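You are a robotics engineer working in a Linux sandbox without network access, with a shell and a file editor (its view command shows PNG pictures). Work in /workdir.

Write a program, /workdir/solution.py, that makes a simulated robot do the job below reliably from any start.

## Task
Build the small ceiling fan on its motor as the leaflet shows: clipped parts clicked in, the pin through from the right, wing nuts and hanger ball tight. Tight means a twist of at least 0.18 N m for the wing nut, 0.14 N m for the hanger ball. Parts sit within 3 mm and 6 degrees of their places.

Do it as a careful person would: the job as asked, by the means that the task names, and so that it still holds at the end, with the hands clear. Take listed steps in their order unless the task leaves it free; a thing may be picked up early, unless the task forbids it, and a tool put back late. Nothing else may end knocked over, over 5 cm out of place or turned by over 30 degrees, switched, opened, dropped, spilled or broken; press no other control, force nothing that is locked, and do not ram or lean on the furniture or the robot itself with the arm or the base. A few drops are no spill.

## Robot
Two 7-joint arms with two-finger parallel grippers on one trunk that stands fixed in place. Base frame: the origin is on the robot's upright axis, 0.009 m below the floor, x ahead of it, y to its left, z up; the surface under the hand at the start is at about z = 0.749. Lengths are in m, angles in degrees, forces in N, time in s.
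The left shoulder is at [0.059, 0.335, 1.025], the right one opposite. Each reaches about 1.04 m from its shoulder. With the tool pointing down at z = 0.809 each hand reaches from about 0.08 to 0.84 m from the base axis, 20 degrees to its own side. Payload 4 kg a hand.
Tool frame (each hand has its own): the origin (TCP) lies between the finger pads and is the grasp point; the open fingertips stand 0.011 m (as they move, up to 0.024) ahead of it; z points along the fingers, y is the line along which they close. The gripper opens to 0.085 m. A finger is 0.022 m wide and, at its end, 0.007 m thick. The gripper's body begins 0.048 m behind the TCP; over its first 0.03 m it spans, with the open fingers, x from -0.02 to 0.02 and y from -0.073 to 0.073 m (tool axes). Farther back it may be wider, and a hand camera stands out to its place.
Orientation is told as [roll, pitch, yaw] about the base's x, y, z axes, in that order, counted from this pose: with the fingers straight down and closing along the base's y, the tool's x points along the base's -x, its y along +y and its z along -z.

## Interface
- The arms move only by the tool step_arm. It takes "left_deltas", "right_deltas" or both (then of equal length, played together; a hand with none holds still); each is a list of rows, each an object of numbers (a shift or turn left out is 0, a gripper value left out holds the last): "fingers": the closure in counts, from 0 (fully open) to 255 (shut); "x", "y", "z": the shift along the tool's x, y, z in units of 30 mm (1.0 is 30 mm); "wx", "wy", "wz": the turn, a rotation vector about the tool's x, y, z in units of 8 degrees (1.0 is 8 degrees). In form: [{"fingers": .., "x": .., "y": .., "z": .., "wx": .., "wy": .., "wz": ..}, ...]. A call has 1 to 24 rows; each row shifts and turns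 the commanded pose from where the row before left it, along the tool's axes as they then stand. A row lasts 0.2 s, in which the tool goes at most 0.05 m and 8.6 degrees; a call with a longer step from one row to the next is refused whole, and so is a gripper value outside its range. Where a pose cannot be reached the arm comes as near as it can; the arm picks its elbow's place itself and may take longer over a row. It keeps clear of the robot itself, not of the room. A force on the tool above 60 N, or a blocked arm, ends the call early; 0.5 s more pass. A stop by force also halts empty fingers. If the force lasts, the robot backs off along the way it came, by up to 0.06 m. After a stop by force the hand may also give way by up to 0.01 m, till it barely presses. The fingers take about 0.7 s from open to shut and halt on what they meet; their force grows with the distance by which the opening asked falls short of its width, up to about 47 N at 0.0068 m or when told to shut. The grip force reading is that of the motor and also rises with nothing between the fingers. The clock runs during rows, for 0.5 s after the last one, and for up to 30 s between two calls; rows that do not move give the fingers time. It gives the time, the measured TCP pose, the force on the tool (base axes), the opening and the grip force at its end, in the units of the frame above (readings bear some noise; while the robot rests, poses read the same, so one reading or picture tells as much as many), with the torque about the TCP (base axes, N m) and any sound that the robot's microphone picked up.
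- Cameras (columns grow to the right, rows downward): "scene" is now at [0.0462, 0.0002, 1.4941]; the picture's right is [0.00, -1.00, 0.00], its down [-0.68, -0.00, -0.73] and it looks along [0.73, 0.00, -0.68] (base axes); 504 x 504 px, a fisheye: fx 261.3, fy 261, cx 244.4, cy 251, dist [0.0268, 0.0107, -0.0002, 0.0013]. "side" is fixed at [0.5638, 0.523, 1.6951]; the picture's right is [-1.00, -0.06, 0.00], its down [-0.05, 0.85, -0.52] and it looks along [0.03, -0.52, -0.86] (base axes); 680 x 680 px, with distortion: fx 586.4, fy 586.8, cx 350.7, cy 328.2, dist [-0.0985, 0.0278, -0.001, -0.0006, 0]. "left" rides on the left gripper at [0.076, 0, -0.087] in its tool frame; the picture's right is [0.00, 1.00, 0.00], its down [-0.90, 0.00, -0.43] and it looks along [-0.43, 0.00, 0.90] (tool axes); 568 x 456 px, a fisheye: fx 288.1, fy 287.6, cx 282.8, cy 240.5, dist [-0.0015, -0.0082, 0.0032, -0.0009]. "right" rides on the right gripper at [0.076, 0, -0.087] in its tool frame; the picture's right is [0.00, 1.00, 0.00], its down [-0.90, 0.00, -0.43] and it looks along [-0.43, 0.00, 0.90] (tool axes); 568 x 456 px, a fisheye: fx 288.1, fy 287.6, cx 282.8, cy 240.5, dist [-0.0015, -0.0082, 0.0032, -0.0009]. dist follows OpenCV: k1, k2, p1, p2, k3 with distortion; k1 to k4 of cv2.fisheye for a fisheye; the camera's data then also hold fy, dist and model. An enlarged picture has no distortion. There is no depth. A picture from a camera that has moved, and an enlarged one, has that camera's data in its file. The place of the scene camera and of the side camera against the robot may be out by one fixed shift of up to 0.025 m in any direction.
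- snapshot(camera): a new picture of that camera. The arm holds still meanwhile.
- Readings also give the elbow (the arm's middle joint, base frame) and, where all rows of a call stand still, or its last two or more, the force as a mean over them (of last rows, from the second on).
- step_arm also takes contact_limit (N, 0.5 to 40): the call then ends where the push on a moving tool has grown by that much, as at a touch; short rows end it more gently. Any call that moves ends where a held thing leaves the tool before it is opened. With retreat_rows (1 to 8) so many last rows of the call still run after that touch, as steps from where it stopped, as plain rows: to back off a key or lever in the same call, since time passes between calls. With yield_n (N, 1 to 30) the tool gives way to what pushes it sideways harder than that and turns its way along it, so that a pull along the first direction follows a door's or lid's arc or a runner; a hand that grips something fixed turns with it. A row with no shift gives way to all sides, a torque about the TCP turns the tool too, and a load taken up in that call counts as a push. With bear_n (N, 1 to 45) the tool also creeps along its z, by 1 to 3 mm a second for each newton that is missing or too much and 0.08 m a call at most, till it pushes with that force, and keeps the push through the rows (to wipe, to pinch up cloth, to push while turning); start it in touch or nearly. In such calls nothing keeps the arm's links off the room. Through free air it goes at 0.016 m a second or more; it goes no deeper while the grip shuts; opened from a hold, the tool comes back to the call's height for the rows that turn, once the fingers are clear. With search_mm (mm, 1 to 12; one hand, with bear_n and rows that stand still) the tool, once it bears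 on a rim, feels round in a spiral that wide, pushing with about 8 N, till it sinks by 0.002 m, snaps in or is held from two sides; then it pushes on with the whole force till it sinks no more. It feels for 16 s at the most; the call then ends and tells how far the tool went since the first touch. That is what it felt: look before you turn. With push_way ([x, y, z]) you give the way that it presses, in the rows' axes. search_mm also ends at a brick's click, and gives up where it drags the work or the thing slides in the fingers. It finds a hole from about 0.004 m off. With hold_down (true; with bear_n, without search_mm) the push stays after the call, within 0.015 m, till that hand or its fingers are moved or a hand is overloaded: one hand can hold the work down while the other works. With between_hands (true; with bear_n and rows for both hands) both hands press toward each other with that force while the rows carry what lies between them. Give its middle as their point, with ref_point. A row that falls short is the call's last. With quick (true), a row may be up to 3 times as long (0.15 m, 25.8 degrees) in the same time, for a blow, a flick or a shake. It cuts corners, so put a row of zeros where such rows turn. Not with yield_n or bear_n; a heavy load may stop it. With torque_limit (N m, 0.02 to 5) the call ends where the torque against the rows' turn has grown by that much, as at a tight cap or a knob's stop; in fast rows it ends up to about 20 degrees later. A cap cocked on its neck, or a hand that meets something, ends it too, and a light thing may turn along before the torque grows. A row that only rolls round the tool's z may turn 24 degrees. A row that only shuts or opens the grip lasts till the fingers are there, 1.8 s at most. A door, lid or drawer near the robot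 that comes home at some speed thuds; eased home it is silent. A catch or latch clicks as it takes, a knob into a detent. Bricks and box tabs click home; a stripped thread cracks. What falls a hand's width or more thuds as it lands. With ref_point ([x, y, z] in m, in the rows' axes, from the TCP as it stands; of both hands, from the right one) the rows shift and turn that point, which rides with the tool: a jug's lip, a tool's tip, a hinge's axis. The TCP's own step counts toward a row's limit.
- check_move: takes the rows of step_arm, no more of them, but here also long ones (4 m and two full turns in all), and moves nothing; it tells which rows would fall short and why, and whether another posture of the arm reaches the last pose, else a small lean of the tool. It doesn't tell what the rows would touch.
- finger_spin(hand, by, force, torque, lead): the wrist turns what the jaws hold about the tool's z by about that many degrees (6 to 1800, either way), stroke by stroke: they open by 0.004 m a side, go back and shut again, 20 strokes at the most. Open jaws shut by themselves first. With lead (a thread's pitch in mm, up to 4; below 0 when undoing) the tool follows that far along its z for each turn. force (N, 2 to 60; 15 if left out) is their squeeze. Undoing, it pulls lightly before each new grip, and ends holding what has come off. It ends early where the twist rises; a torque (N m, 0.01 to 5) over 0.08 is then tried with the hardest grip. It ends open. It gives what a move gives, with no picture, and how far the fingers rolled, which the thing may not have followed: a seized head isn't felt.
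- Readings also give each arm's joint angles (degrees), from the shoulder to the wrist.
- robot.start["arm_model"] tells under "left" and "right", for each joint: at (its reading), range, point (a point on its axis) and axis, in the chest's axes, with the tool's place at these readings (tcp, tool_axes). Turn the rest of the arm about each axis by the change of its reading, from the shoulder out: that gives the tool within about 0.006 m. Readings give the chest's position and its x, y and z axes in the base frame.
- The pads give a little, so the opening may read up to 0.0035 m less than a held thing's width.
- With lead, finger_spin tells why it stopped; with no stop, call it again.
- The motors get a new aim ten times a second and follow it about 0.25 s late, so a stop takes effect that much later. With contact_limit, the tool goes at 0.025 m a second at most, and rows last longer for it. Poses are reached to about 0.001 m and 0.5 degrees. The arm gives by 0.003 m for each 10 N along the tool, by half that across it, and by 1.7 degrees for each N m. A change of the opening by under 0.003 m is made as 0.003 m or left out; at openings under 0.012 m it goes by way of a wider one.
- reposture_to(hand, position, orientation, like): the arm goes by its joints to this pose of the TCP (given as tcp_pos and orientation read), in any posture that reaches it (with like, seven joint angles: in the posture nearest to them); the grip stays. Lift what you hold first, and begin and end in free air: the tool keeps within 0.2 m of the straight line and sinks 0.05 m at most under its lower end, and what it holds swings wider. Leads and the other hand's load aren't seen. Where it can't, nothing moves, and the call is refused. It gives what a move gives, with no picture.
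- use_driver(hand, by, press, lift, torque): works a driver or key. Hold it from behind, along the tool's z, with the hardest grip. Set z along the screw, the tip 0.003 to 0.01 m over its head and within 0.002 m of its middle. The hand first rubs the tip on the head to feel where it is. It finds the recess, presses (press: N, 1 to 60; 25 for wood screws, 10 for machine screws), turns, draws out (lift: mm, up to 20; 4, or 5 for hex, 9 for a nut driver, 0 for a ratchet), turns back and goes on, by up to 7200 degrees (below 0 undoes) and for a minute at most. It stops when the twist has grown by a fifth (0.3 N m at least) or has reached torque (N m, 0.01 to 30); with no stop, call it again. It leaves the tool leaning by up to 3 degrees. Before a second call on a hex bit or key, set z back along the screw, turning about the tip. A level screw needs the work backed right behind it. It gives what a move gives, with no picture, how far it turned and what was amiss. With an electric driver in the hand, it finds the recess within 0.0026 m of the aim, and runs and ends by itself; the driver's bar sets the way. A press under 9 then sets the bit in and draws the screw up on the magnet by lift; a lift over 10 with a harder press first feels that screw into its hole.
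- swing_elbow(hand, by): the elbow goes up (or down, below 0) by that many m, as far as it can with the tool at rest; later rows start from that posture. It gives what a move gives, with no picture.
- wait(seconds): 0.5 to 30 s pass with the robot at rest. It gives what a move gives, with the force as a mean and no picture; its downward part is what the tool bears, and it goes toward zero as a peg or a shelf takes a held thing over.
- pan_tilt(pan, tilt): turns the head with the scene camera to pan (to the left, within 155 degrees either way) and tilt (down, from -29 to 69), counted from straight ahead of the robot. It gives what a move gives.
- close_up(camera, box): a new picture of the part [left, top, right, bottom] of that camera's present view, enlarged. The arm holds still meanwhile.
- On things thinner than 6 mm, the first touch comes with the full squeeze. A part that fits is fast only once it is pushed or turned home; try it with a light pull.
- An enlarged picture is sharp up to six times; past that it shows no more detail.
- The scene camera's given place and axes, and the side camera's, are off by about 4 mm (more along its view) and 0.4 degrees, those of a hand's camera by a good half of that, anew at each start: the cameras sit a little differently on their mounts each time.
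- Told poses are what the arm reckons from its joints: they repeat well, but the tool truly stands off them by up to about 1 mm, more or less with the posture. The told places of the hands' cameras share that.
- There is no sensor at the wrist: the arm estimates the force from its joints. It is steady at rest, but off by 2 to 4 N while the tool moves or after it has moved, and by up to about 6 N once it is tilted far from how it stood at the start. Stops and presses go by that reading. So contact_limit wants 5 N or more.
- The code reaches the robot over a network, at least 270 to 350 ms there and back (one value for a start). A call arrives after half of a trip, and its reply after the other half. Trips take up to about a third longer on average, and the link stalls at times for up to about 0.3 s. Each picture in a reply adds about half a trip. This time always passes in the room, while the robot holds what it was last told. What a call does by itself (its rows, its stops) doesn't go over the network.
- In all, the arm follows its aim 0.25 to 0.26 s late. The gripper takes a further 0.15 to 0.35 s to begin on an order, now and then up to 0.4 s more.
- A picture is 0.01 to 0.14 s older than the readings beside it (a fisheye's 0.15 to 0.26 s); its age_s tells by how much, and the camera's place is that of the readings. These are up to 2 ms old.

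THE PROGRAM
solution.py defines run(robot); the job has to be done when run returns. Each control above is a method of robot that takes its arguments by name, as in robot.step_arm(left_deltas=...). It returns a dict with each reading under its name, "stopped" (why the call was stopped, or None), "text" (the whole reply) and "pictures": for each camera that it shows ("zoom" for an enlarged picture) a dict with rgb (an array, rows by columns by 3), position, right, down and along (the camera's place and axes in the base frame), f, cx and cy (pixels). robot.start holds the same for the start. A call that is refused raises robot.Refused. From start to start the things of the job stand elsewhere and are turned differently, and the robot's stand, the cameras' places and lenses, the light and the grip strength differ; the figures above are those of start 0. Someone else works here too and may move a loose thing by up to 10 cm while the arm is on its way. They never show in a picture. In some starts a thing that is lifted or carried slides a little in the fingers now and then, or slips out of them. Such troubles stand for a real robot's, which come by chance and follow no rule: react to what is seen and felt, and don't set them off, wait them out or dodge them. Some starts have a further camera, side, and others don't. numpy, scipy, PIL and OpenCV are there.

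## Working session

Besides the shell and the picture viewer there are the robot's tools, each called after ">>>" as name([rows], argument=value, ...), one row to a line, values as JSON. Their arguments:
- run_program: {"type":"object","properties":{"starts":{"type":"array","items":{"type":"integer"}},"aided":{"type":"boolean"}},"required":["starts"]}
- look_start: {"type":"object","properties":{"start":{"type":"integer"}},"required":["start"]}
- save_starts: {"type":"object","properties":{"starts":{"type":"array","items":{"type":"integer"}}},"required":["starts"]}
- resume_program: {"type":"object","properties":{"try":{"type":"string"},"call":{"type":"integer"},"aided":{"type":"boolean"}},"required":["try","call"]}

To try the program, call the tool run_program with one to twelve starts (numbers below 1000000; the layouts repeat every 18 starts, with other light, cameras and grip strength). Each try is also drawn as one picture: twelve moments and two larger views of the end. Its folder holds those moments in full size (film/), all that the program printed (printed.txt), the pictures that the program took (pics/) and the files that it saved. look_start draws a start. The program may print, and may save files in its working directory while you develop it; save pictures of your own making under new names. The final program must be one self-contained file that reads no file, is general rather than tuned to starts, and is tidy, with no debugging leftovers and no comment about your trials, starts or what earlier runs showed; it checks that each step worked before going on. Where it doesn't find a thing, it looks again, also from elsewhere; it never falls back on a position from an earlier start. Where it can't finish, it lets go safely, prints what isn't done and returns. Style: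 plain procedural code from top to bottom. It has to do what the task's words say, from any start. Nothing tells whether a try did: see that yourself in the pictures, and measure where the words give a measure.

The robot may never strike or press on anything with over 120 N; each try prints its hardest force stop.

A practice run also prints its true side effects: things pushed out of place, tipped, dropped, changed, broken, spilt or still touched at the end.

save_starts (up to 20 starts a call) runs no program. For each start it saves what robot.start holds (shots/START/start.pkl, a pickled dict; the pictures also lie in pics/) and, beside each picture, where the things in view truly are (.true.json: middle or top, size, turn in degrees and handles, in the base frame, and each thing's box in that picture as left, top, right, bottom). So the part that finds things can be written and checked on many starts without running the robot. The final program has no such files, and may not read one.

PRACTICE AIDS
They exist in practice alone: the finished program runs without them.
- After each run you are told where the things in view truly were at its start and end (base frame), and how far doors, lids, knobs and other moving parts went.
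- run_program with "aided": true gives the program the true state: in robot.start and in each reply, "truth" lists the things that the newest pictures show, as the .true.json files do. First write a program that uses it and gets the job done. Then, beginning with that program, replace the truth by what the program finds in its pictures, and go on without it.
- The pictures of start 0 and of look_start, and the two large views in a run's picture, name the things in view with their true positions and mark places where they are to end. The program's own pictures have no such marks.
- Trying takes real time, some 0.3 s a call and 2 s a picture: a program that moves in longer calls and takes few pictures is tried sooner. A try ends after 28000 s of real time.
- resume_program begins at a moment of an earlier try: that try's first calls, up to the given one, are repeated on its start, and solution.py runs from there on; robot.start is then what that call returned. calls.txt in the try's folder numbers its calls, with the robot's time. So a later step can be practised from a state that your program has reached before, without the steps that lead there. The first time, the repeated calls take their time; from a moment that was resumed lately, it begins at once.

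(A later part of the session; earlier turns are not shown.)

```bash
cd /workdir; ls -la dev runs; wc -l dev/*.py; cat dev/build.sh
```

```text
dev:
total 84
drwxr-xr-x 2 agent agent 4096 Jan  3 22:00 .
drwxr-xr-x 9 agent agent 4096 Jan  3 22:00 ..
-rw-r--r-- 1 agent agent 2950 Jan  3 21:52 b0.py
-rwxr-xr-x 1 agent agent  104 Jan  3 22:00 build.sh
-rw-r--r-- 1 agent agent 2662 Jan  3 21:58 dv.py
-rw-r--r-- 1 agent agent 1497 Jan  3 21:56 e1.py
-rw-r--r-- 1 agent agent 2140 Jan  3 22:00 e2.py
-rw-r--r-- 1 agent agent  857 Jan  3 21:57 g.py
-rw-r--r-- 1 agent agent 2370 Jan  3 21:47 lib0.py
-rw-r--r-- 1 agent agent 3547 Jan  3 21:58 m1.py
-rw-r--r-- 1 agent agent 6684 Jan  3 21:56 p1_core.py
-rw-r--r-- 1 agent agent 3731 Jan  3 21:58 p2_shapes.py
-rw-r--r-- 1 agent agent 1271 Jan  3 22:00 p3_models.py
-rw-r--r-- 1 agent agent 5773 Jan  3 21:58 p4_fit.py
-rw-r--r-- 1 agent agent 5211 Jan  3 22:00 p5_see.py
-rw-r--r-- 1 agent agent  656 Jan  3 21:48 sheet.py
-rw-r--r-- 1 agent agent  476 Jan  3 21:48 u.py
-rw-r--r-- 1 agent agent 1033 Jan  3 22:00 x_util.py

runs:
total 84
drwxr-xr-x 21 agent agent 4096 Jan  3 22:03 .
drwxr-xr-x  9 agent agent 4096 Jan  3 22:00 ..
drwxr-xr-x  4 agent agent 4096 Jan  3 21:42 002_start0
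drwxr-xr-x  4 agent agent 4096 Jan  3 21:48 004_start0
drwxr-xr-x  4 agent agent 4096 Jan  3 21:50 005_start0
drwxr-xr-x  4 agent agent 4096 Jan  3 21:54 006_start0
drwxr-xr-x  4 agent agent 4096 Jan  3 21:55 007_start0
drwxr-xr-x  4 agent agent 4096 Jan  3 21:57 008_start0
drwxr-xr-x  4 agent agent 4096 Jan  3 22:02 009_start0
drwxr-xr-x  4 agent agent 4096 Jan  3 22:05 010_start1
drwxr-xr-x  4 agent agent 4096 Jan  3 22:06 010_start10
drwxr-xr-x  4 agent agent 4096 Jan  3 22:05 010_start11
drwxr-xr-x  4 agent agent 4096 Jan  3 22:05 010_start12
drwxr-xr-x  4 agent agent 4096 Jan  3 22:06 010_start14
drwxr-xr-x  4 agent agent 4096 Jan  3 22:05 010_start17
drwxr-xr-x  4 agent agent 4096 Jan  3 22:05 010_start2
drwxr-xr-x  4 agent agent 4096 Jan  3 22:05 010_start3
drwxr-xr-x  4 agent agent 4096 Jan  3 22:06 010_start4
drwxr-xr-x  4 agent agent 4096 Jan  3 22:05 010_start5
drwxr-xr-x  4 agent agent 4096 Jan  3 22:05 010_start6
drwxr-xr-x  4 agent agent 4096 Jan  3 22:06 010_start8
   31 dev/b0.py
   37 dev/dv.py
   27 dev/e1.py
   34 dev/e2.py
   14 dev/g.py
   51 dev/lib0.py
   37 dev/m1.py
  198 dev/p1_core.py
   77 dev/p2_shapes.py
   26 dev/p3_models.py
  107 dev/p4_fit.py
   91 dev/p5_see.py
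   13 dev/sheet.py
   10 dev/u.py
   15 dev/x_util.py
  768 total
#!/bin/bash
cd /workdir/dev; cat p[0-9]*.py "$@" > ../solution.py; python3 -m py_compile ../solution.py
```

```bash
cd /workdir/dev; cat p1_core.py p2_shapes.py p3_models.py
```

```text
"""Builds the small ceiling fan in the order of its leaflet.

Lengths are in mm and angles in degrees. A pose is a 4 x 4 matrix in the base frame.
"""
import warnings

import cv2
import numpy as np
from scipy import ndimage
from scipy.spatial import ConvexHull
from scipy.spatial.transform import Rotation

X, Y, Z = np.eye(3)
HANDS = ("right", "left")
STATE = {}


class Failed(Exception):
    """A step did not work out; it may be tried again."""


# ---------------------------------------------------------------- poses

def unit(v):
    return v / np.maximum(np.linalg.norm(v, axis=-1, keepdims=True), 1e-12)


def wrap(angle):
    return (angle + 180.0) % 360.0 - 180.0


def heading(v):
    return np.degrees(np.arctan2(v[..., 1], v[..., 0]))


def between(a, b):
    return np.degrees(np.arccos(np.clip(np.sum(unit(a) * unit(b), -1), -1, 1)))


def shift(x=0.0, y=0.0, z=0.0):
    pose = np.eye(4)
    pose[:3, 3] = x, y, z
    return pose


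def turn(vector):
    pose = np.eye(4)
    pose[:3, :3] = cv2.Rodrigues(np.radians(np.asarray(vector, float)))[0]
    return pose


def turn_of(pose):
    return Rotation.from_matrix(pose[:3, :3]).as_rotvec(degrees=True)


def inverse(pose):
    return np.linalg.inv(pose)


def moved(pose, points):
    return np.asarray(points, float) @ pose[:3, :3].T + pose[:3, 3]


def swing(a, b):
    """The shortest turn that takes direction a to direction b."""
    axis = np.cross(a, b)
    return unit(axis if np.linalg.norm(axis) > 1e-9 else np.cross(a, [0.6, 0.64, 0.48])) * between(a, b)


def gap(a, b):
    return np.linalg.norm(a[:3, 3] - b[:3, 3]), np.linalg.norm(turn_of(inverse(a) @ b))


# ---------------------------------------------------------------- the arms

DOWN = np.diag([-1.0, 1.0, -1.0, 1.0])
UPPER_ARM, FOREARM, HAND = 421.0, 314.3, 309.5


def call(name, **arguments):
    reply = getattr(STATE["robot"], name)(**arguments)
    if "left_tcp_pos" in reply:
        STATE["reading"] = reply
    return reply


def read(hand, name):
    return np.array(STATE["reading"][f"{hand}_{name}"], float)


def other(hand):
    return "left" if hand == "right" else "right"


def tool(hand):
    pose = shift(*1000 * read(hand, "tcp_pos"))
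    pose[:3, :3] = Rotation.from_euler("xyz", read(hand, "orientation"), degrees=True).as_matrix()
    return pose @ DOWN


def opening(hand):
    return 1000 * float(read(hand, "grip_width"))


def fingertip(width):
    """How far the fingertips stand ahead of the TCP at this opening."""
    return np.sqrt(57.15 ** 2 - (width / 2 - 5.5) ** 2) - 32.9


def shoulder(hand):
    start = STATE["start"]
    point = np.array(start["arm_model"][hand]["point"][1]) @ np.array(start["chest axes"])
    return 1000 * (point + start["chest position"])


def posture(hand, poses):
    """With the elbow up: the arm's stretch, the wrist's three angles and the elbow's place."""
    along, across = poses[..., :3, 2], poses[..., :3, 1]
    wrist = poses[..., :3, 3] - HAND * along - shoulder(hand)
    stretch = np.linalg.norm(wrist, axis=-1)
    hinge = unit(np.cross(Z, wrist))
    cosine = np.clip((UPPER_ARM ** 2 + stretch ** 2 - FOREARM ** 2) / (2 * UPPER_ARM * stretch), -1, 1)[..., None]
    elbow = UPPER_ARM * (cosine * unit(wrist) + np.sqrt(1 - cosine ** 2) * np.cross(unit(wrist), hinge))
    forearm = unit(wrist - elbow)
    bend_axis = unit(np.cross(forearm, along))

    def about(a, b, axis):
        return np.degrees(np.arctan2(np.sum(np.cross(a, b) * axis, -1), np.sum(a * b, -1)))

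    return (stretch, about(hinge, bend_axis, forearm), between(forearm, along),
            about(bend_axis, -across, -along), elbow + shoulder(hand))


def strain(hand, poses):
    """0 for an easy pose, more near the joints' ends, infinite out of reach."""
    stretch, roll, bend, twist, _ = posture(hand, poses)
    shares = np.array([(stretch - 690) / 40, (340 - stretch) / 60, (bend - 98) / 15, (35 - bend) / 20,
                       (abs(roll) - 110) / 45, (abs(twist) - 135) / 33])
    return np.where(shares.max(0) > 1, np.inf, np.sum(np.maximum(shares, 0) ** 2, 0))


def glide(start, goal, step=45.0, angle=8.0, whole_turns=0):
    """Poses from start to goal, with the lean and the turn about the vertical blended apart."""
    leans = [swing(-Z, pose[:3, 2]) for pose in (start, goal)]
    yaws = [heading((turn(-lean) @ pose @ DOWN)[:3, 0]) for lean, pose in zip(leans, (start, goal))]
    yaw = wrap(yaws[1] - yaws[0]) + 360 * whole_turns
    way = goal[:3, 3] - start[:3, 3]
    count = int(max(np.linalg.norm(way) / step, (abs(yaw) + np.linalg.norm(leans[1] - leans[0])) / angle)) + 1
    return [shift(*start[:3, 3] + way * t) @ turn(leans[0] * (1 - t) + leans[1] * t)
            @ turn(Z * (yaws[0] + yaw * t)) @ DOWN for t in np.arange(1, count + 1) / count]


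def way_round(hand, goal):
    """The whole turns to add to a glide so that the last joint stays within its range."""
    now = read(hand, "joint angles")[6] * (1 if hand == "right" else -1)
    twists = posture(hand, np.array([tool(hand)] + glide(tool(hand), goal, 20, 4)))[3]
    arrives = now + wrap(twists[0] - now) + np.sum(wrap(np.diff(twists)))
    return int(round((twists[-1] - arrives) / 360))


def rows_along(start, path):
    rows = []
    for before, after in zip([start] + path[:-1], path):
        change = inverse(before) @ after
        values = [*change[:3, 3] / 30, *turn_of(change) / 8]
        rows.append(dict(zip(("x", "y", "z", "wx", "wy", "wz"), map(float, values))))
    return rows


def step(hand, rows, **options):
    return call("step_arm", **{f"{hand}_deltas": rows}, **options)


def follow(hand, path, **options):
    rows = rows_along(tool(hand), path)
    for first in range(0, len(rows), 24):
        reply = step(hand, rows[first:first + 24], **options)
        if reply["stopped"]:
            break
    return reply


def fingers(hand, width):
    return step(hand, [{"fingers": float(np.interp(width, [0, 24.8, 52.1, 85.3], [255, 180, 100, 0]))}])


def reposture(hand, goal):
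    """Goes to the pose by the joints, to end with the elbow up."""
    stretch, roll, bend, twist, elbow = posture(hand, goal)
    side = 1 if hand == "right" else -1
    upper = elbow - shoulder(hand)
    fold = between(upper, goal[:3, 3] - HAND * goal[:3, 2] - elbow)
    like = [side * heading(upper), between(Z, upper), 0, fold, -side * roll, bend, side * twist]
    with warnings.catch_warnings():
        warnings.simplefilter("ignore")
        angles = Rotation.from_matrix((goal @ DOWN)[:3, :3]).as_euler("xyz", degrees=True)
    return call("reposture_to", hand=hand, position=(goal[:3, 3] / 1000).tolist(),
                orientation=angles.tolist(), like=[float(v) for v in like])


# ---------------------------------------------------------------- shapes

def loft(rings, caps=True):
    """The triangles, facing outward, of the solid through these rings of points."""
    rings = np.array(rings, float)
    if caps:
        rings = np.concatenate([rings[:1] * 0 + rings[0].mean(0), rings, rings[:1] * 0 + rings[-1].mean(0)])
    a, d = rings[:-1], rings[1:]
    b, c = np.roll(a, -1, 1), np.roll(d, -1, 1)
    faces = np.concatenate([np.stack([a, b, c], 2), np.stack([a, c, d], 2)]).reshape(-1, 3, 3)
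    faces = faces[np.linalg.norm(np.cross(faces[:, 1] - faces[:, 0], faces[:, 2] - faces[:, 0]), axis=1) > 1e-6]
    return faces if np.linalg.det(faces).sum() > 0 else faces[:, ::-1]


def circle(radius, count=24):
    angles = np.arange(count) * 2 * np.pi / count
    return radius * np.c_[np.cos(angles), np.sin(angles)]


def oblong(length, width, radius=0.0, steps=3):
    angles = np.radians([90 * quarter + a for quarter in range(4)
                         for a in (np.linspace(0.01, 89.99, steps) if radius else [45])])
    ways = np.c_[np.cos(angles), np.sin(angles)]
    return np.sign(ways) * [length / 2 - radius, width / 2 - radius] + radius * ways


def level(outline, z):
    return np.c_[outline, np.full(len(outline), z)]


def prism(outline, low, high):
    return loft([level(outline, low), level(outline, high)])


def box(x0, x1, y0, y1, z0, z1):
    return prism([(x0, y0), (x1, y0), (x1, y1), (x0, y1)], z0, z1)


def rounded_box(length, width, height, radius):
    return loft([level(oblong(length - 2 * inset, width - 2 * inset, radius - 0.9 * inset), z)
                 for inset, z in [(radius, -height / 2), (0.3 * radius, 0.3 * radius - height / 2),
                                  (0, radius - height / 2), (0, height / 2 - radius),
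                                  (0.3 * radius, height / 2 - 0.3 * radius), (radius, height / 2)]])


def lathe(profile, count=24):
    """A solid of revolution from (radius, z) pairs; a profile that ends where it began leaves a hole."""
    return loft([level(circle(r, count), z) for r, z in profile], caps=profile[0] != profile[-1])


def shape(sharp=(), smooth=(), holes=(), spacing=1.0):
    """A model for fitting: its triangles, and points on its edges with the normals on either side.

    Smooth solids show only their outline. Holes are (x, z, radius, facing) circles on flat faces.
    """
    edges = []
    for number, faces in enumerate([*sharp, *smooth]):
        normals = unit(np.cross(faces[:, 1] - faces[:, 0], faces[:, 2] - faces[:, 0]))
        open_edges = {}
        for face, keys, normal in zip(faces, np.round(faces, 5).tolist(), normals):
            for i in range(3):
                twin = open_edges.pop((*keys[i - 1], *keys[i]), None)
                if twin is None:
                    open_edges[(*keys[i], *keys[i - 1])] = normal
                elif twin @ normal < 0.9999:
                    edges.append((face[i], face[i - 1], normal, twin, number < len(sharp) and twin @ normal < 0.85))
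    for x, z, radius, facing in holes:
        rim = level(circle(radius, 20) + [x, 0], z)
        edges += [(a, b, facing * Z, facing * Z, True) for a, b in zip(rim, np.roll(rim, 1, 0))]
    starts, ends, left, right, crease = map(np.array, zip(*edges))
    counts = np.maximum(np.round(np.linalg.norm(ends - starts, axis=1) / spacing), 1).astype(int)
    edge = np.repeat(np.arange(len(counts)), counts)
    share = np.concatenate([(np.arange(n) + 0.5) / n for n in counts])[:, None]
    return {"faces": np.concatenate([*sharp, *smooth]), "points": starts[edge] + share * (ends - starts)[edge],
            "ways": unit(ends - starts)[edge], "left": left[edge], "right": right[edge], "crease": crease[edge]}


# ---------------------------------------------------------------- the parts
# Every part is modelled as it stands in the finished fan; the fingers close along its y.

MOTOR_HEIGHT = 54.5
STUD_RADIUS, STUD_HEIGHT, DOWEL_PITCH = 86.0, 20.8, 17.5
ARMS = [turn(Z * angle) @ shift(STUD_RADIUS) for angle in (45, -45, 135, -135)]


def socket(x, length, width, height, wall):
    steps = [(0, 0), (0, height), (wall, height), (2 * wall, height - 0.7 * wall), (2 * wall, 0), (0, 0)]
    return loft([level(oblong(length - inset, width - inset) + [x, 0], z) for inset, z in steps], caps=False)


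def motor_shape():
    """The origin is the middle of the motor's top, with the black clip toward +x."""
    pegs = [moved(arm @ shift(x), lathe([(2.5, 0.1), (2.5, height - 1.5), (1.5, height)], 12))
            for arm in ARMS for x, height in ((-DOWEL_PITCH, 10.4), (0, STUD_HEIGHT), (DOWEL_PITCH, 10.4))]
    sockets = [socket(0, 27.2, 17.1, 32, 3.4), socket(-26, 16.8, 30.8, 6, 2), socket(26, 16.8, 30.8, 6, 2)]
    irons = [moved(arm @ shift(-10.2, 0, -3), rounded_box(74, 29.8, 6, 0.8)) for arm in ARMS]
    housing = lathe([(54.6, -18), (54.6, -2.2), (53.9, -0.7), (52.4, 0.05)], 48)
    return shape(sockets + pegs, irons + [housing], spacing=1.5)


MOTOR = motor_shape()
```

```bash
cd /workdir/dev; cat p4_fit.py p5_see.py x_util.py dv.py e2.py
```

```text
# ---------------------------------------------------------------- fitting models to pictures

def view_of(picture, correction=np.eye(4)):
    told = shift(*1000 * picture["position"])
    told[:3, :3] = Rotation.from_matrix(np.c_[picture["right"], picture["down"], picture["along"]]).as_matrix()
    return {"told": told, "pose": told @ correction, "f": picture["f"],
            "centre": np.array([picture["cx"], picture["cy"]]) - 0.5,
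            "rgb": cv2.GaussianBlur(picture["rgb"].astype(np.float32), (0, 0), 0.8)}


def project(view, points):
    local = moved(inverse(view["pose"]), points)
    return view["centre"] + view["f"] * local[..., :2] / np.maximum(local[..., 2:], 1.0)


def in_picture(view, pixels, border=4):
    return np.all((pixels > border) & (pixels < np.array(view["rgb"].shape[1::-1]) - 1 - border), -1)


def sample(image, pixels):
    pixels = pixels.astype(np.float32)
    return cv2.remap(image, pixels[..., 0], pixels[..., 1], cv2.INTER_LINEAR, borderMode=cv2.BORDER_REPLICATE)


def hidden(eye, points, faces):
    """Which points have one of the triangles between them and the eye."""
    rays, faces = points - eye, faces - eye
    sides = np.cross(faces, np.roll(faces, -1, 1))
    depth = np.sum(sides[:, 0] * faces[:, 2], 1)
    sides, depth = sides[depth < -1e-6], depth[depth < -1e-6]
    a, b, c = (rays @ sides[:, i].T for i in range(3))
    return np.any((a <= 0) & (b <= 0) & (c <= 0) & (a + b + c < 1.0002 * depth), 1)


def seen_edges(model, pose, view, blockers=(), most=700):
    """The numbers of the model's edge points that show in the view, and which of them are outline."""
    back = inverse(pose)
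    eye = moved(back, view["pose"][:3, 3])
    left, right = (np.sum(model[side] * (eye - model["points"]), 1) > 0 for side in ("left", "right"))
    shown = np.flatnonzero((left != right) | (model["crease"] & left))
    shown = shown[in_picture(view, project(view, moved(pose, model["points"][shown])))]
    shown = shown[::len(shown) // (2 * most) + 1]
    for faces in [model["faces"], *(moved(back, blocker) for blocker in blockers)]:
        shown = shown[~hidden(eye, model["points"][shown], faces)]
    return shown, (left != right)[shown]


def find_edges(model, pose, view, reach, blockers):
    """Searches the picture across each seen edge point for steps in colour."""
    shown, outline = seen_edges(model, pose, view, blockers)
    if len(shown) < 8:
        return None
    points = moved(pose, model["points"][shown])
    scale = view["f"] / np.median(moved(inverse(view["pose"]), points)[:, 2])
    pixels = project(view, points)
    along = unit(project(view, points + 0.1 * model["ways"][shown] @ pose[:3, :3].T) - pixels)
    across = along[:, ::-1] * [1, -1]
    half = int(reach * scale) + 3
    lines = pixels[:, None] + across[:, None] * np.arange(-half - 2, half + 3)[:, None]
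    colours = sum(sample(view["rgb"], lines + along[:, None] * side) for side in (-2, 0, 2)) / 3
    rise = colours[:, 2:] - colours[:, :-2]
    rise = np.linalg.norm(rise - 0.55 * rise.mean(2, keepdims=True), axis=2)
    before, peak, after = rise[:, :-2], rise[:, 1:-1], rise[:, 2:]
    places = np.arange(-half, half + 1) + 0.5 * (after - before) / np.maximum(2 * peak - before - after, 1e-3)
    strength = (peak >= before) * (peak > after) * peak ** 2 / (peak ** 2 + 60) * (peak / (peak + 15)) ** 0.5
    return {"view": view, "points": model["points"][shown], "pixels": pixels, "across": across, "scale": scale,
            "places": places, "strength": strength, "outline": outline}


def edge_errors(edges, pose, spread):
    """For each edge point: the way (mm) to its likeliest step, its weight, and how a shift would move it."""
    view, points = edges["view"], moved(pose, edges["points"])
    offsets = np.sum((project(view, points) - edges["pixels"]) * edges["across"], 1)
    errors = (edges["places"] - offsets[:, None]) / edges["scale"]
    weights = edges["strength"] * np.exp(-0.5 * np.minimum((errors / max(spread, 1.2 / edges["scale"])) ** 2, 60))
    best = np.arange(len(points)), weights.argmax(1)
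    local = moved(inverse(view["pose"]), points)
    slopes = np.c_[edges["across"], -np.sum(edges["across"] * local[:, :2], 1) / local[:, 2]]
    slopes = slopes * view["f"] / local[:, 2:] / edges["scale"] @ view["pose"][:3, :3].T
    return errors[best], weights[best], slopes, points


def fit(model, guess, views, slack, reach=3.0, axes=np.eye(4), blockers=()):
    """The pose near the guess at which the model's edges meet the pictures', and their support (0 to 1).

    Slack tells how far the guess may be off: three shifts and three turns along the given axes.
    """
    axes = axes[:3, :3]
    stiffness = np.diag(1 / np.r_[slack[:3], np.radians(slack[3:])] ** 2)
    pose, change = guess.copy(), np.zeros(6)
    for spread in np.geomspace(reach / 1.5, 0.2, 4):
        found = [edges for view in views if (edges := find_edges(model, pose, view, 2.2 * spread, blockers))]
        if not found:
            return guess, 0.0
        for narrowing in (1, 1, 1, 0.8, 0.8, 0.65):
            errors, weights, slopes, points = map(np.concatenate, zip(*(
                edge_errors(edges, pose, spread * narrowing) for edges in found)))
            rates = np.c_[slopes @ axes, np.cross(points - pose[:3, 3], slopes) @ axes]
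            weighted = rates.T * weights / (0.6 + 2 * spread) ** 2
            delta = np.linalg.solve(weighted @ rates + stiffness, weighted @ errors - stiffness @ change)
            change += delta
            pose[:3, :3] = turn(np.degrees(axes @ delta[3:]))[:3, :3] @ pose[:3, :3]
            pose[:3, 3] += axes @ delta[:3]
    outline = np.concatenate([edges["outline"] for edges in found])
    return pose, np.average(weights, weights=0.3 + outline)


# ---------------------------------------------------------------- looking

MOUNT = shift(76, 0, -87) @ turn(Y * -25.36) @ turn(Z * 90)


def zoom(hand, point, half):
    """An enlarged picture from the hand's camera that shows so many mm to either side of the point."""
    lens = STATE["start"]["pictures"][hand]
    local = moved(inverse(tool(hand) @ MOUNT @ STATE["correction"][hand]), point)
    middle = [lens["cx"], lens["cy"]] + lens["f"] * np.radians(between(local, Z)) * unit(local[:2])
    radius = max(lens["f"] * np.arctan(half / np.linalg.norm(local)), 44)
    middle = np.clip(middle, radius, np.array(lens["rgb"].shape[1::-1]) - 1 - radius)
    reply = call("close_up", camera=hand, box=[int(v) for v in (*middle - radius, *middle + radius)])
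    view = view_of(reply["pictures"]["zoom"], STATE["correction"][hand])
    return view | {"hand": hand, "tool": tool(hand), "opening": opening(hand)}


def viewpoint(hand, point, distance, slant=0.0, side=0.0):
    """An easy pose from which the camera sees the point, best with this slant and from this side."""
    outward = heading(point - shoulder(hand))
    choices = [(tip, yaw, aside) for tip in range(-50, 56, 5) for yaw in range(-120, 121, 15) for aside in (0, 10, 20)]
    poses = np.array([shift(*point) @ turn(Z * (outward + yaw)) @ turn(Y * tip) @ shift(0, 0, distance)
                      @ turn(Y * aside) @ turn(Z * 90) @ DOWN for tip, yaw, aside in choices]) @ inverse(MOUNT)
    costs = strain(hand, poses) + np.sum(((np.array(choices) - [slant, side, 0]) / [20, 60, 25]) ** 2, 1)
    return poses[costs.argmin()], costs.min()


def top_view(view, image, frame, half, cell):
    """The image as seen straight down on the frame's xy plane; rows run along x."""
    ticks = np.arange(-round(half / cell), round(half / cell) + 1) * cell
    grid = np.stack([*np.meshgrid(ticks, ticks, indexing="ij"), np.zeros((len(ticks),) * 2)], -1)
    pixels = project(view, moved(frame, grid))
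    return sample(image.astype(np.float32), pixels), in_picture(view, pixels, 0), grid


def paint(corners, size):
    """A mask of the triangles, whose corners are given in pixels."""
    mask = np.zeros(size, np.uint8)
    for face in np.round(np.clip(corners, -2000, 2000) * 16).astype(np.int32):
        cv2.fillConvexPoly(mask, face, 1, shift=4)
    return mask


def match_motor(view, height):
    """The likeliest pose of the motor with its top at this height, and how well it matches (0 to 1)."""
    red, green, blue = np.moveaxis(np.log(view["rgb"] + 8), -1, 0)
    eye = view["pose"][:3, 3]
    ray = view["pose"][:3, :3] @ np.r_[(np.array(red.shape[::-1]) / 2 - view["centre"]) / view["f"], 1]
    frame = shift(*eye + ray * (height - eye[2]) / ray[2])
    painted, seen, grid = top_view(view, (blue - red > 0.38) & (blue - green > 0.22), frame, 440, 2)
    best = (np.eye(4), 0.0)
    for yaw in range(0, 90, 3):
        template = paint(moved(turn(Z * yaw), MOTOR["faces"])[..., 1::-1] / 2 + 62, (125, 125)).astype(np.float32)
        overlap = cv2.matchTemplate(painted * seen, 2 * template - 1, cv2.TM_CCORR) / template.sum()
        _, score, _, (column, row) = cv2.minMaxLoc(overlap)
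        if score > best[1]:
            best = frame @ shift(*grid[row + 62, column + 62]) @ turn(Z * yaw), score
    poses = [best[0] @ turn(Z * 90 * quarter) for quarter in range(4)]
    clip = level(oblong(15, 29, 6, 6) - [26, 0], 4)
    return max(poses, key=lambda pose: sample(red - blue, project(view, moved(pose, clip))[None]).mean()), best[1]


def calibrate(views, motor):
    """The motor's pose and the camera's offset from its told place that suit all the views best."""
    correction, motor = np.eye(4), motor.copy()
    slack = np.r_[3, 3, 5, np.radians([0.4] * 3), 50, 50, 50, np.radians([0.15, 0.15, 10]), [0.35] * 3 * len(views)]
    change = np.zeros(len(slack))
    for spread in (4, 3, 2, 1.4, 1, 0.7, 0.5, 0.35, 0.25, 0.25):
        normal, pull, support = np.diag(slack ** -2), -change * slack ** -2, []
        for number, view in enumerate(views):
            own = slice(12 + 3 * number, 15 + 3 * number)
            view["pose"], pose = view["told"] @ correction, shift(*change[own]) @ motor
            edges = find_edges(MOTOR, pose, view, 2.2 * spread, ())
            if edges is None:
                return motor, correction, 0.0
            errors, weights, slopes, points = edge_errors(edges, pose, spread)
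            axes, rates = view["pose"][:3, :3], np.zeros((len(errors), len(slack)))
            rates[:, :6] = -np.c_[slopes @ axes, np.cross(points - view["pose"][:3, 3], slopes) @ axes]
            rates[:, 6:12] = np.c_[slopes, np.cross(points - pose[:3, 3], slopes)]
            rates[:, own] = slopes
            weighted = rates.T * weights / (0.6 + 2 * spread) ** 2
            normal, pull = normal + weighted @ rates, pull + weighted @ errors
            support.append(weights.mean())
        delta = np.linalg.solve(normal, pull)
        change += delta
        correction = correction @ shift(*delta[:3]) @ turn(np.degrees(delta[3:6]))
        motor[:3, :3] = turn(np.degrees(delta[9:12]))[:3, :3] @ motor[:3, :3]
        motor[:3, 3] += delta[6:9]
    return motor, correction, min(support)

import pickle, time
np.set_printoptions(suppress=True, precision=2, linewidth=200)
def at(x,y,z,yaw=180,lean=(0,0,0)): return shift(x,y,z)@turn(lean)@turn(Z*yaw)@DOWN
def mv(h,T,st=45,an=8,quiet=False,**k):
    r=follow(h,glide(tool(h),T,st,an,way_round(h,T)),**k)
    if not quiet or gap(tool(h),T)[0]>4: print('mv',h,T[:3,3],'err',tool(h)[:3,3]-T[:3,3],'%.2f'%gap(tool(h),T)[1],read(h,'contact_force'),read(h,'joint angles').round(),r['stopped'] or '')
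    return r
def extra(r): return {k:r[k] for k in r if k not in STATE['start'] and k not in('truth','pictures') and 'joints allow' not in k}
def show(h,r,tag=''): print(tag,r['stopped'],tool(h)[:3,3],read(h,'contact_force'),read(h,'torque'),'w%.1f'%opening(h),'t',r['clock'],extra(r))
def init(robot):
    STATE.update(robot=robot,start=robot.start,reading=robot.start)
    if 'arm_model' not in robot.start:
        STATE['start']=pickle.load(open('/workdir/shots/0/start.pkl','rb')); call('wait',seconds=0.5)
def small(v): return v|{'rgb':v['rgb'].round().astype(np.uint8)}
import sys,glob,pickle,time
for f in sorted(glob.glob('/workdir/dev/p[0-9]*.py')): exec(compile(open(f).read(),f,'exec'))
np.set_printoptions(suppress=True,precision=2,linewidth=200)
def overlay(view,items,size=None,blockers=()):
    im=np.ascontiguousarray(view['rgb'][:,:,::-1].clip(0,255).astype('uint8'))
    for model,pose in items:
        s,o=seen_edges(model,pose,view,blockers)
        for p,k in zip(project(view,moved(pose,model['points'][s])),o): cv2.circle(im,tuple((p*16).round().astype(int).tolist()),12,(0,0,255) if k else (0,255,255),-1,cv2.LINE_AA,4)
    return cv2.resize(im,(size,size),interpolation=cv2.INTER_AREA) if size else im
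def sheet(ims,cols,name='/workdir/my/a.png'):
    ims=list(ims)+[ims[0]*0]*(-len(ims)%cols); cv2.imwrite(name,np.vstack([np.hstack(ims[i:i+cols]) for i in range(0,len(ims),cols)]))
def desc(T): return '%s tilt %.1f yaw %.1f'%(T[:3,3],between(T[:3,2],Z),heading(T[:3,0]))
def fit_dims(make,dims,groups,spreads=(1.0,.6,.4,.25,.2,.15),vs=0.3,prior=2.0):
    """groups: list of [pose, views, slack(, blockers)]; per-view shifts allowed (sigma vs)."""
    dims=np.array(dims,float); nd=len(dims); nv=sum(len(g[1]) for g in groups); n=nd+6*len(groups)+3*nv; x=np.zeros(n)
    K=np.diag(1/np.r_[np.full(nd,prior),np.concatenate([np.r_[g[2][:3],np.radians(g[2][3:])] for g in groups]),np.full(3*nv,vs)]**2)
    for sp in np.repeat(spreads,3):
        m=make(*dims); D=[]
        for i in range(nd):
            for e in (1e-3,-1e-3,2e-4,-2e-4):
                q=make(*(dims+e*np.eye(nd)[i]))['points']
                if q.shape==m['points'].shape and abs(q-m['points']).max()<.05: D.append((q-m['points'])/e); break
            else: D.append(m['points']*0)
        D=np.array(D); A=K.copy(); b=-K@x; k=0; sc=[]
        for gi,g in enumerate(groups):
            for v in g[1]:
                o=nd+6*len(groups)+3*k; k+=1; T=shift(*x[o:o+3])@g[0]; bl=g[3] if len(g)>3 else ()
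                e=find_edges(m,T,v,2.5*sp,bl)
                if not e: continue
                s,_=seen_edges(m,T,v,bl); er,w,sl,P=edge_errors(e,T,sp); J=np.zeros((len(er),n)); sc.append(w.mean())
                J[:,:nd]=np.einsum('dni,ni->nd',D[:,s],sl@T[:3,:3]); J[:,nd+6*gi:nd+6*gi+6]=np.c_[sl,np.cross(P-T[:3,3],sl)]; J[:,o:o+3]=sl
                W=J.T*w/(.3+2*sp)**2; A+=W@J; b+=W@er
        d=np.linalg.solve(A,b); x+=d; dims+=d[:nd]
        for gi,g in enumerate(groups):
            q=d[nd+6*gi:nd+6*gi+6]; g[0]=g[0].copy(); g[0][:3,:3]=turn(np.degrees(q[3:]))[:3,:3]@g[0][:3,:3]; g[0][:3,3]+=q[:3]
    print('dims',dims,'score %.2f'%np.mean(sc),'shift rms %.2f'%x[-3*nv:].std(),desc(groups[0][0]))
    return make(*dims),dims
def run(robot):
    init(robot); STATE['correction']={h:np.eye(4) for h in HANDS}; D={'truth':robot.start['truth'],'head':[],'cal':{},'survey':[],'close':[],'fing':[]}
    def park(h):
        a=60*(1 if h=='left' else -1); p=shoulder(h)+moved(turn(Z*a),[400,0,0]); mv(h,at(p[0],p[1],1040,180+a),quiet=True)
    for h in HANDS: park(h)
    for pan in (0,-40,40):
        call('pan_tilt',pan=pan,tilt=48)
        v=view_of(call('close_up',camera='scene',box=[134,141,354,361])['pictures']['zoom']); D['head'].append(small(v))
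        M,s=match_motor(v,795); print(pan,M[:3,3],heading(M[:3,0]),s)
        if s>0.5: break
    Ms={}
    for h in HANDS:
        views=[]
        for slant,side in ((0,0),(40,100),(40,-100),(-30,0)):
            T,c=viewpoint(h,M[:3,3],290,slant,side); mv(h,T,quiet=True); call('wait',seconds=.5)
            views.append(zoom(h,M[:3,3],115 if Ms or views else 160))
            if not Ms and len(views)==1:
                M,s=max((match_motor(views[0],z) for z in range(770,821,10)),key=lambda m:m[1]); M,s2=fit(MOTOR,M,views,[9,9,20,.3,.3,5],4); print(M[:3,3],s,s2)
        M,C,s=calibrate(views,M); Ms[h]=M; STATE['correction'][h]=C; print(h,M[:3,3],heading(M[:3,0]),C[:3,3],turn_of(C),s)
        D['cal'][h]=[small(v) for v in views]
        for y in ((-450,-150) if h=='right' else (130,400)):
            for x in (-110,170):
                P=moved(M,[x,y,-54.5]); T,c=viewpoint(h,P,420); mv(h,T,quiet=True); D['survey'].append(small(zoom(h,P,190)))
        for w in (30,85):
            fingers(h,w); call('wait',seconds=.5); D['fing'].append(small(zoom(h,moved(tool(h),[0,0,10]),w/2+18)))
        for t in D['truth']:
            if t['name'] in (('wing nut','clevis pin') if h=='right' else ('small blade',)):
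                P=1000*np.array(t['centre']); vs=[]
                for sl,sd,di in ((0,0,290),(35,90,340)):
                    T,c=viewpoint(h,P,di,sl,sd); mv(h,T,quiet=True); vs.append(small(zoom(h,P,110 if h=='left' else 35)))
                D['close'].append((t,vs))
        park(h)
    D['M']=Ms; D['C']=STATE['correction']; pickle.dump(D,open('data.pkl','wb'))
    print(' \n'*1500)
```

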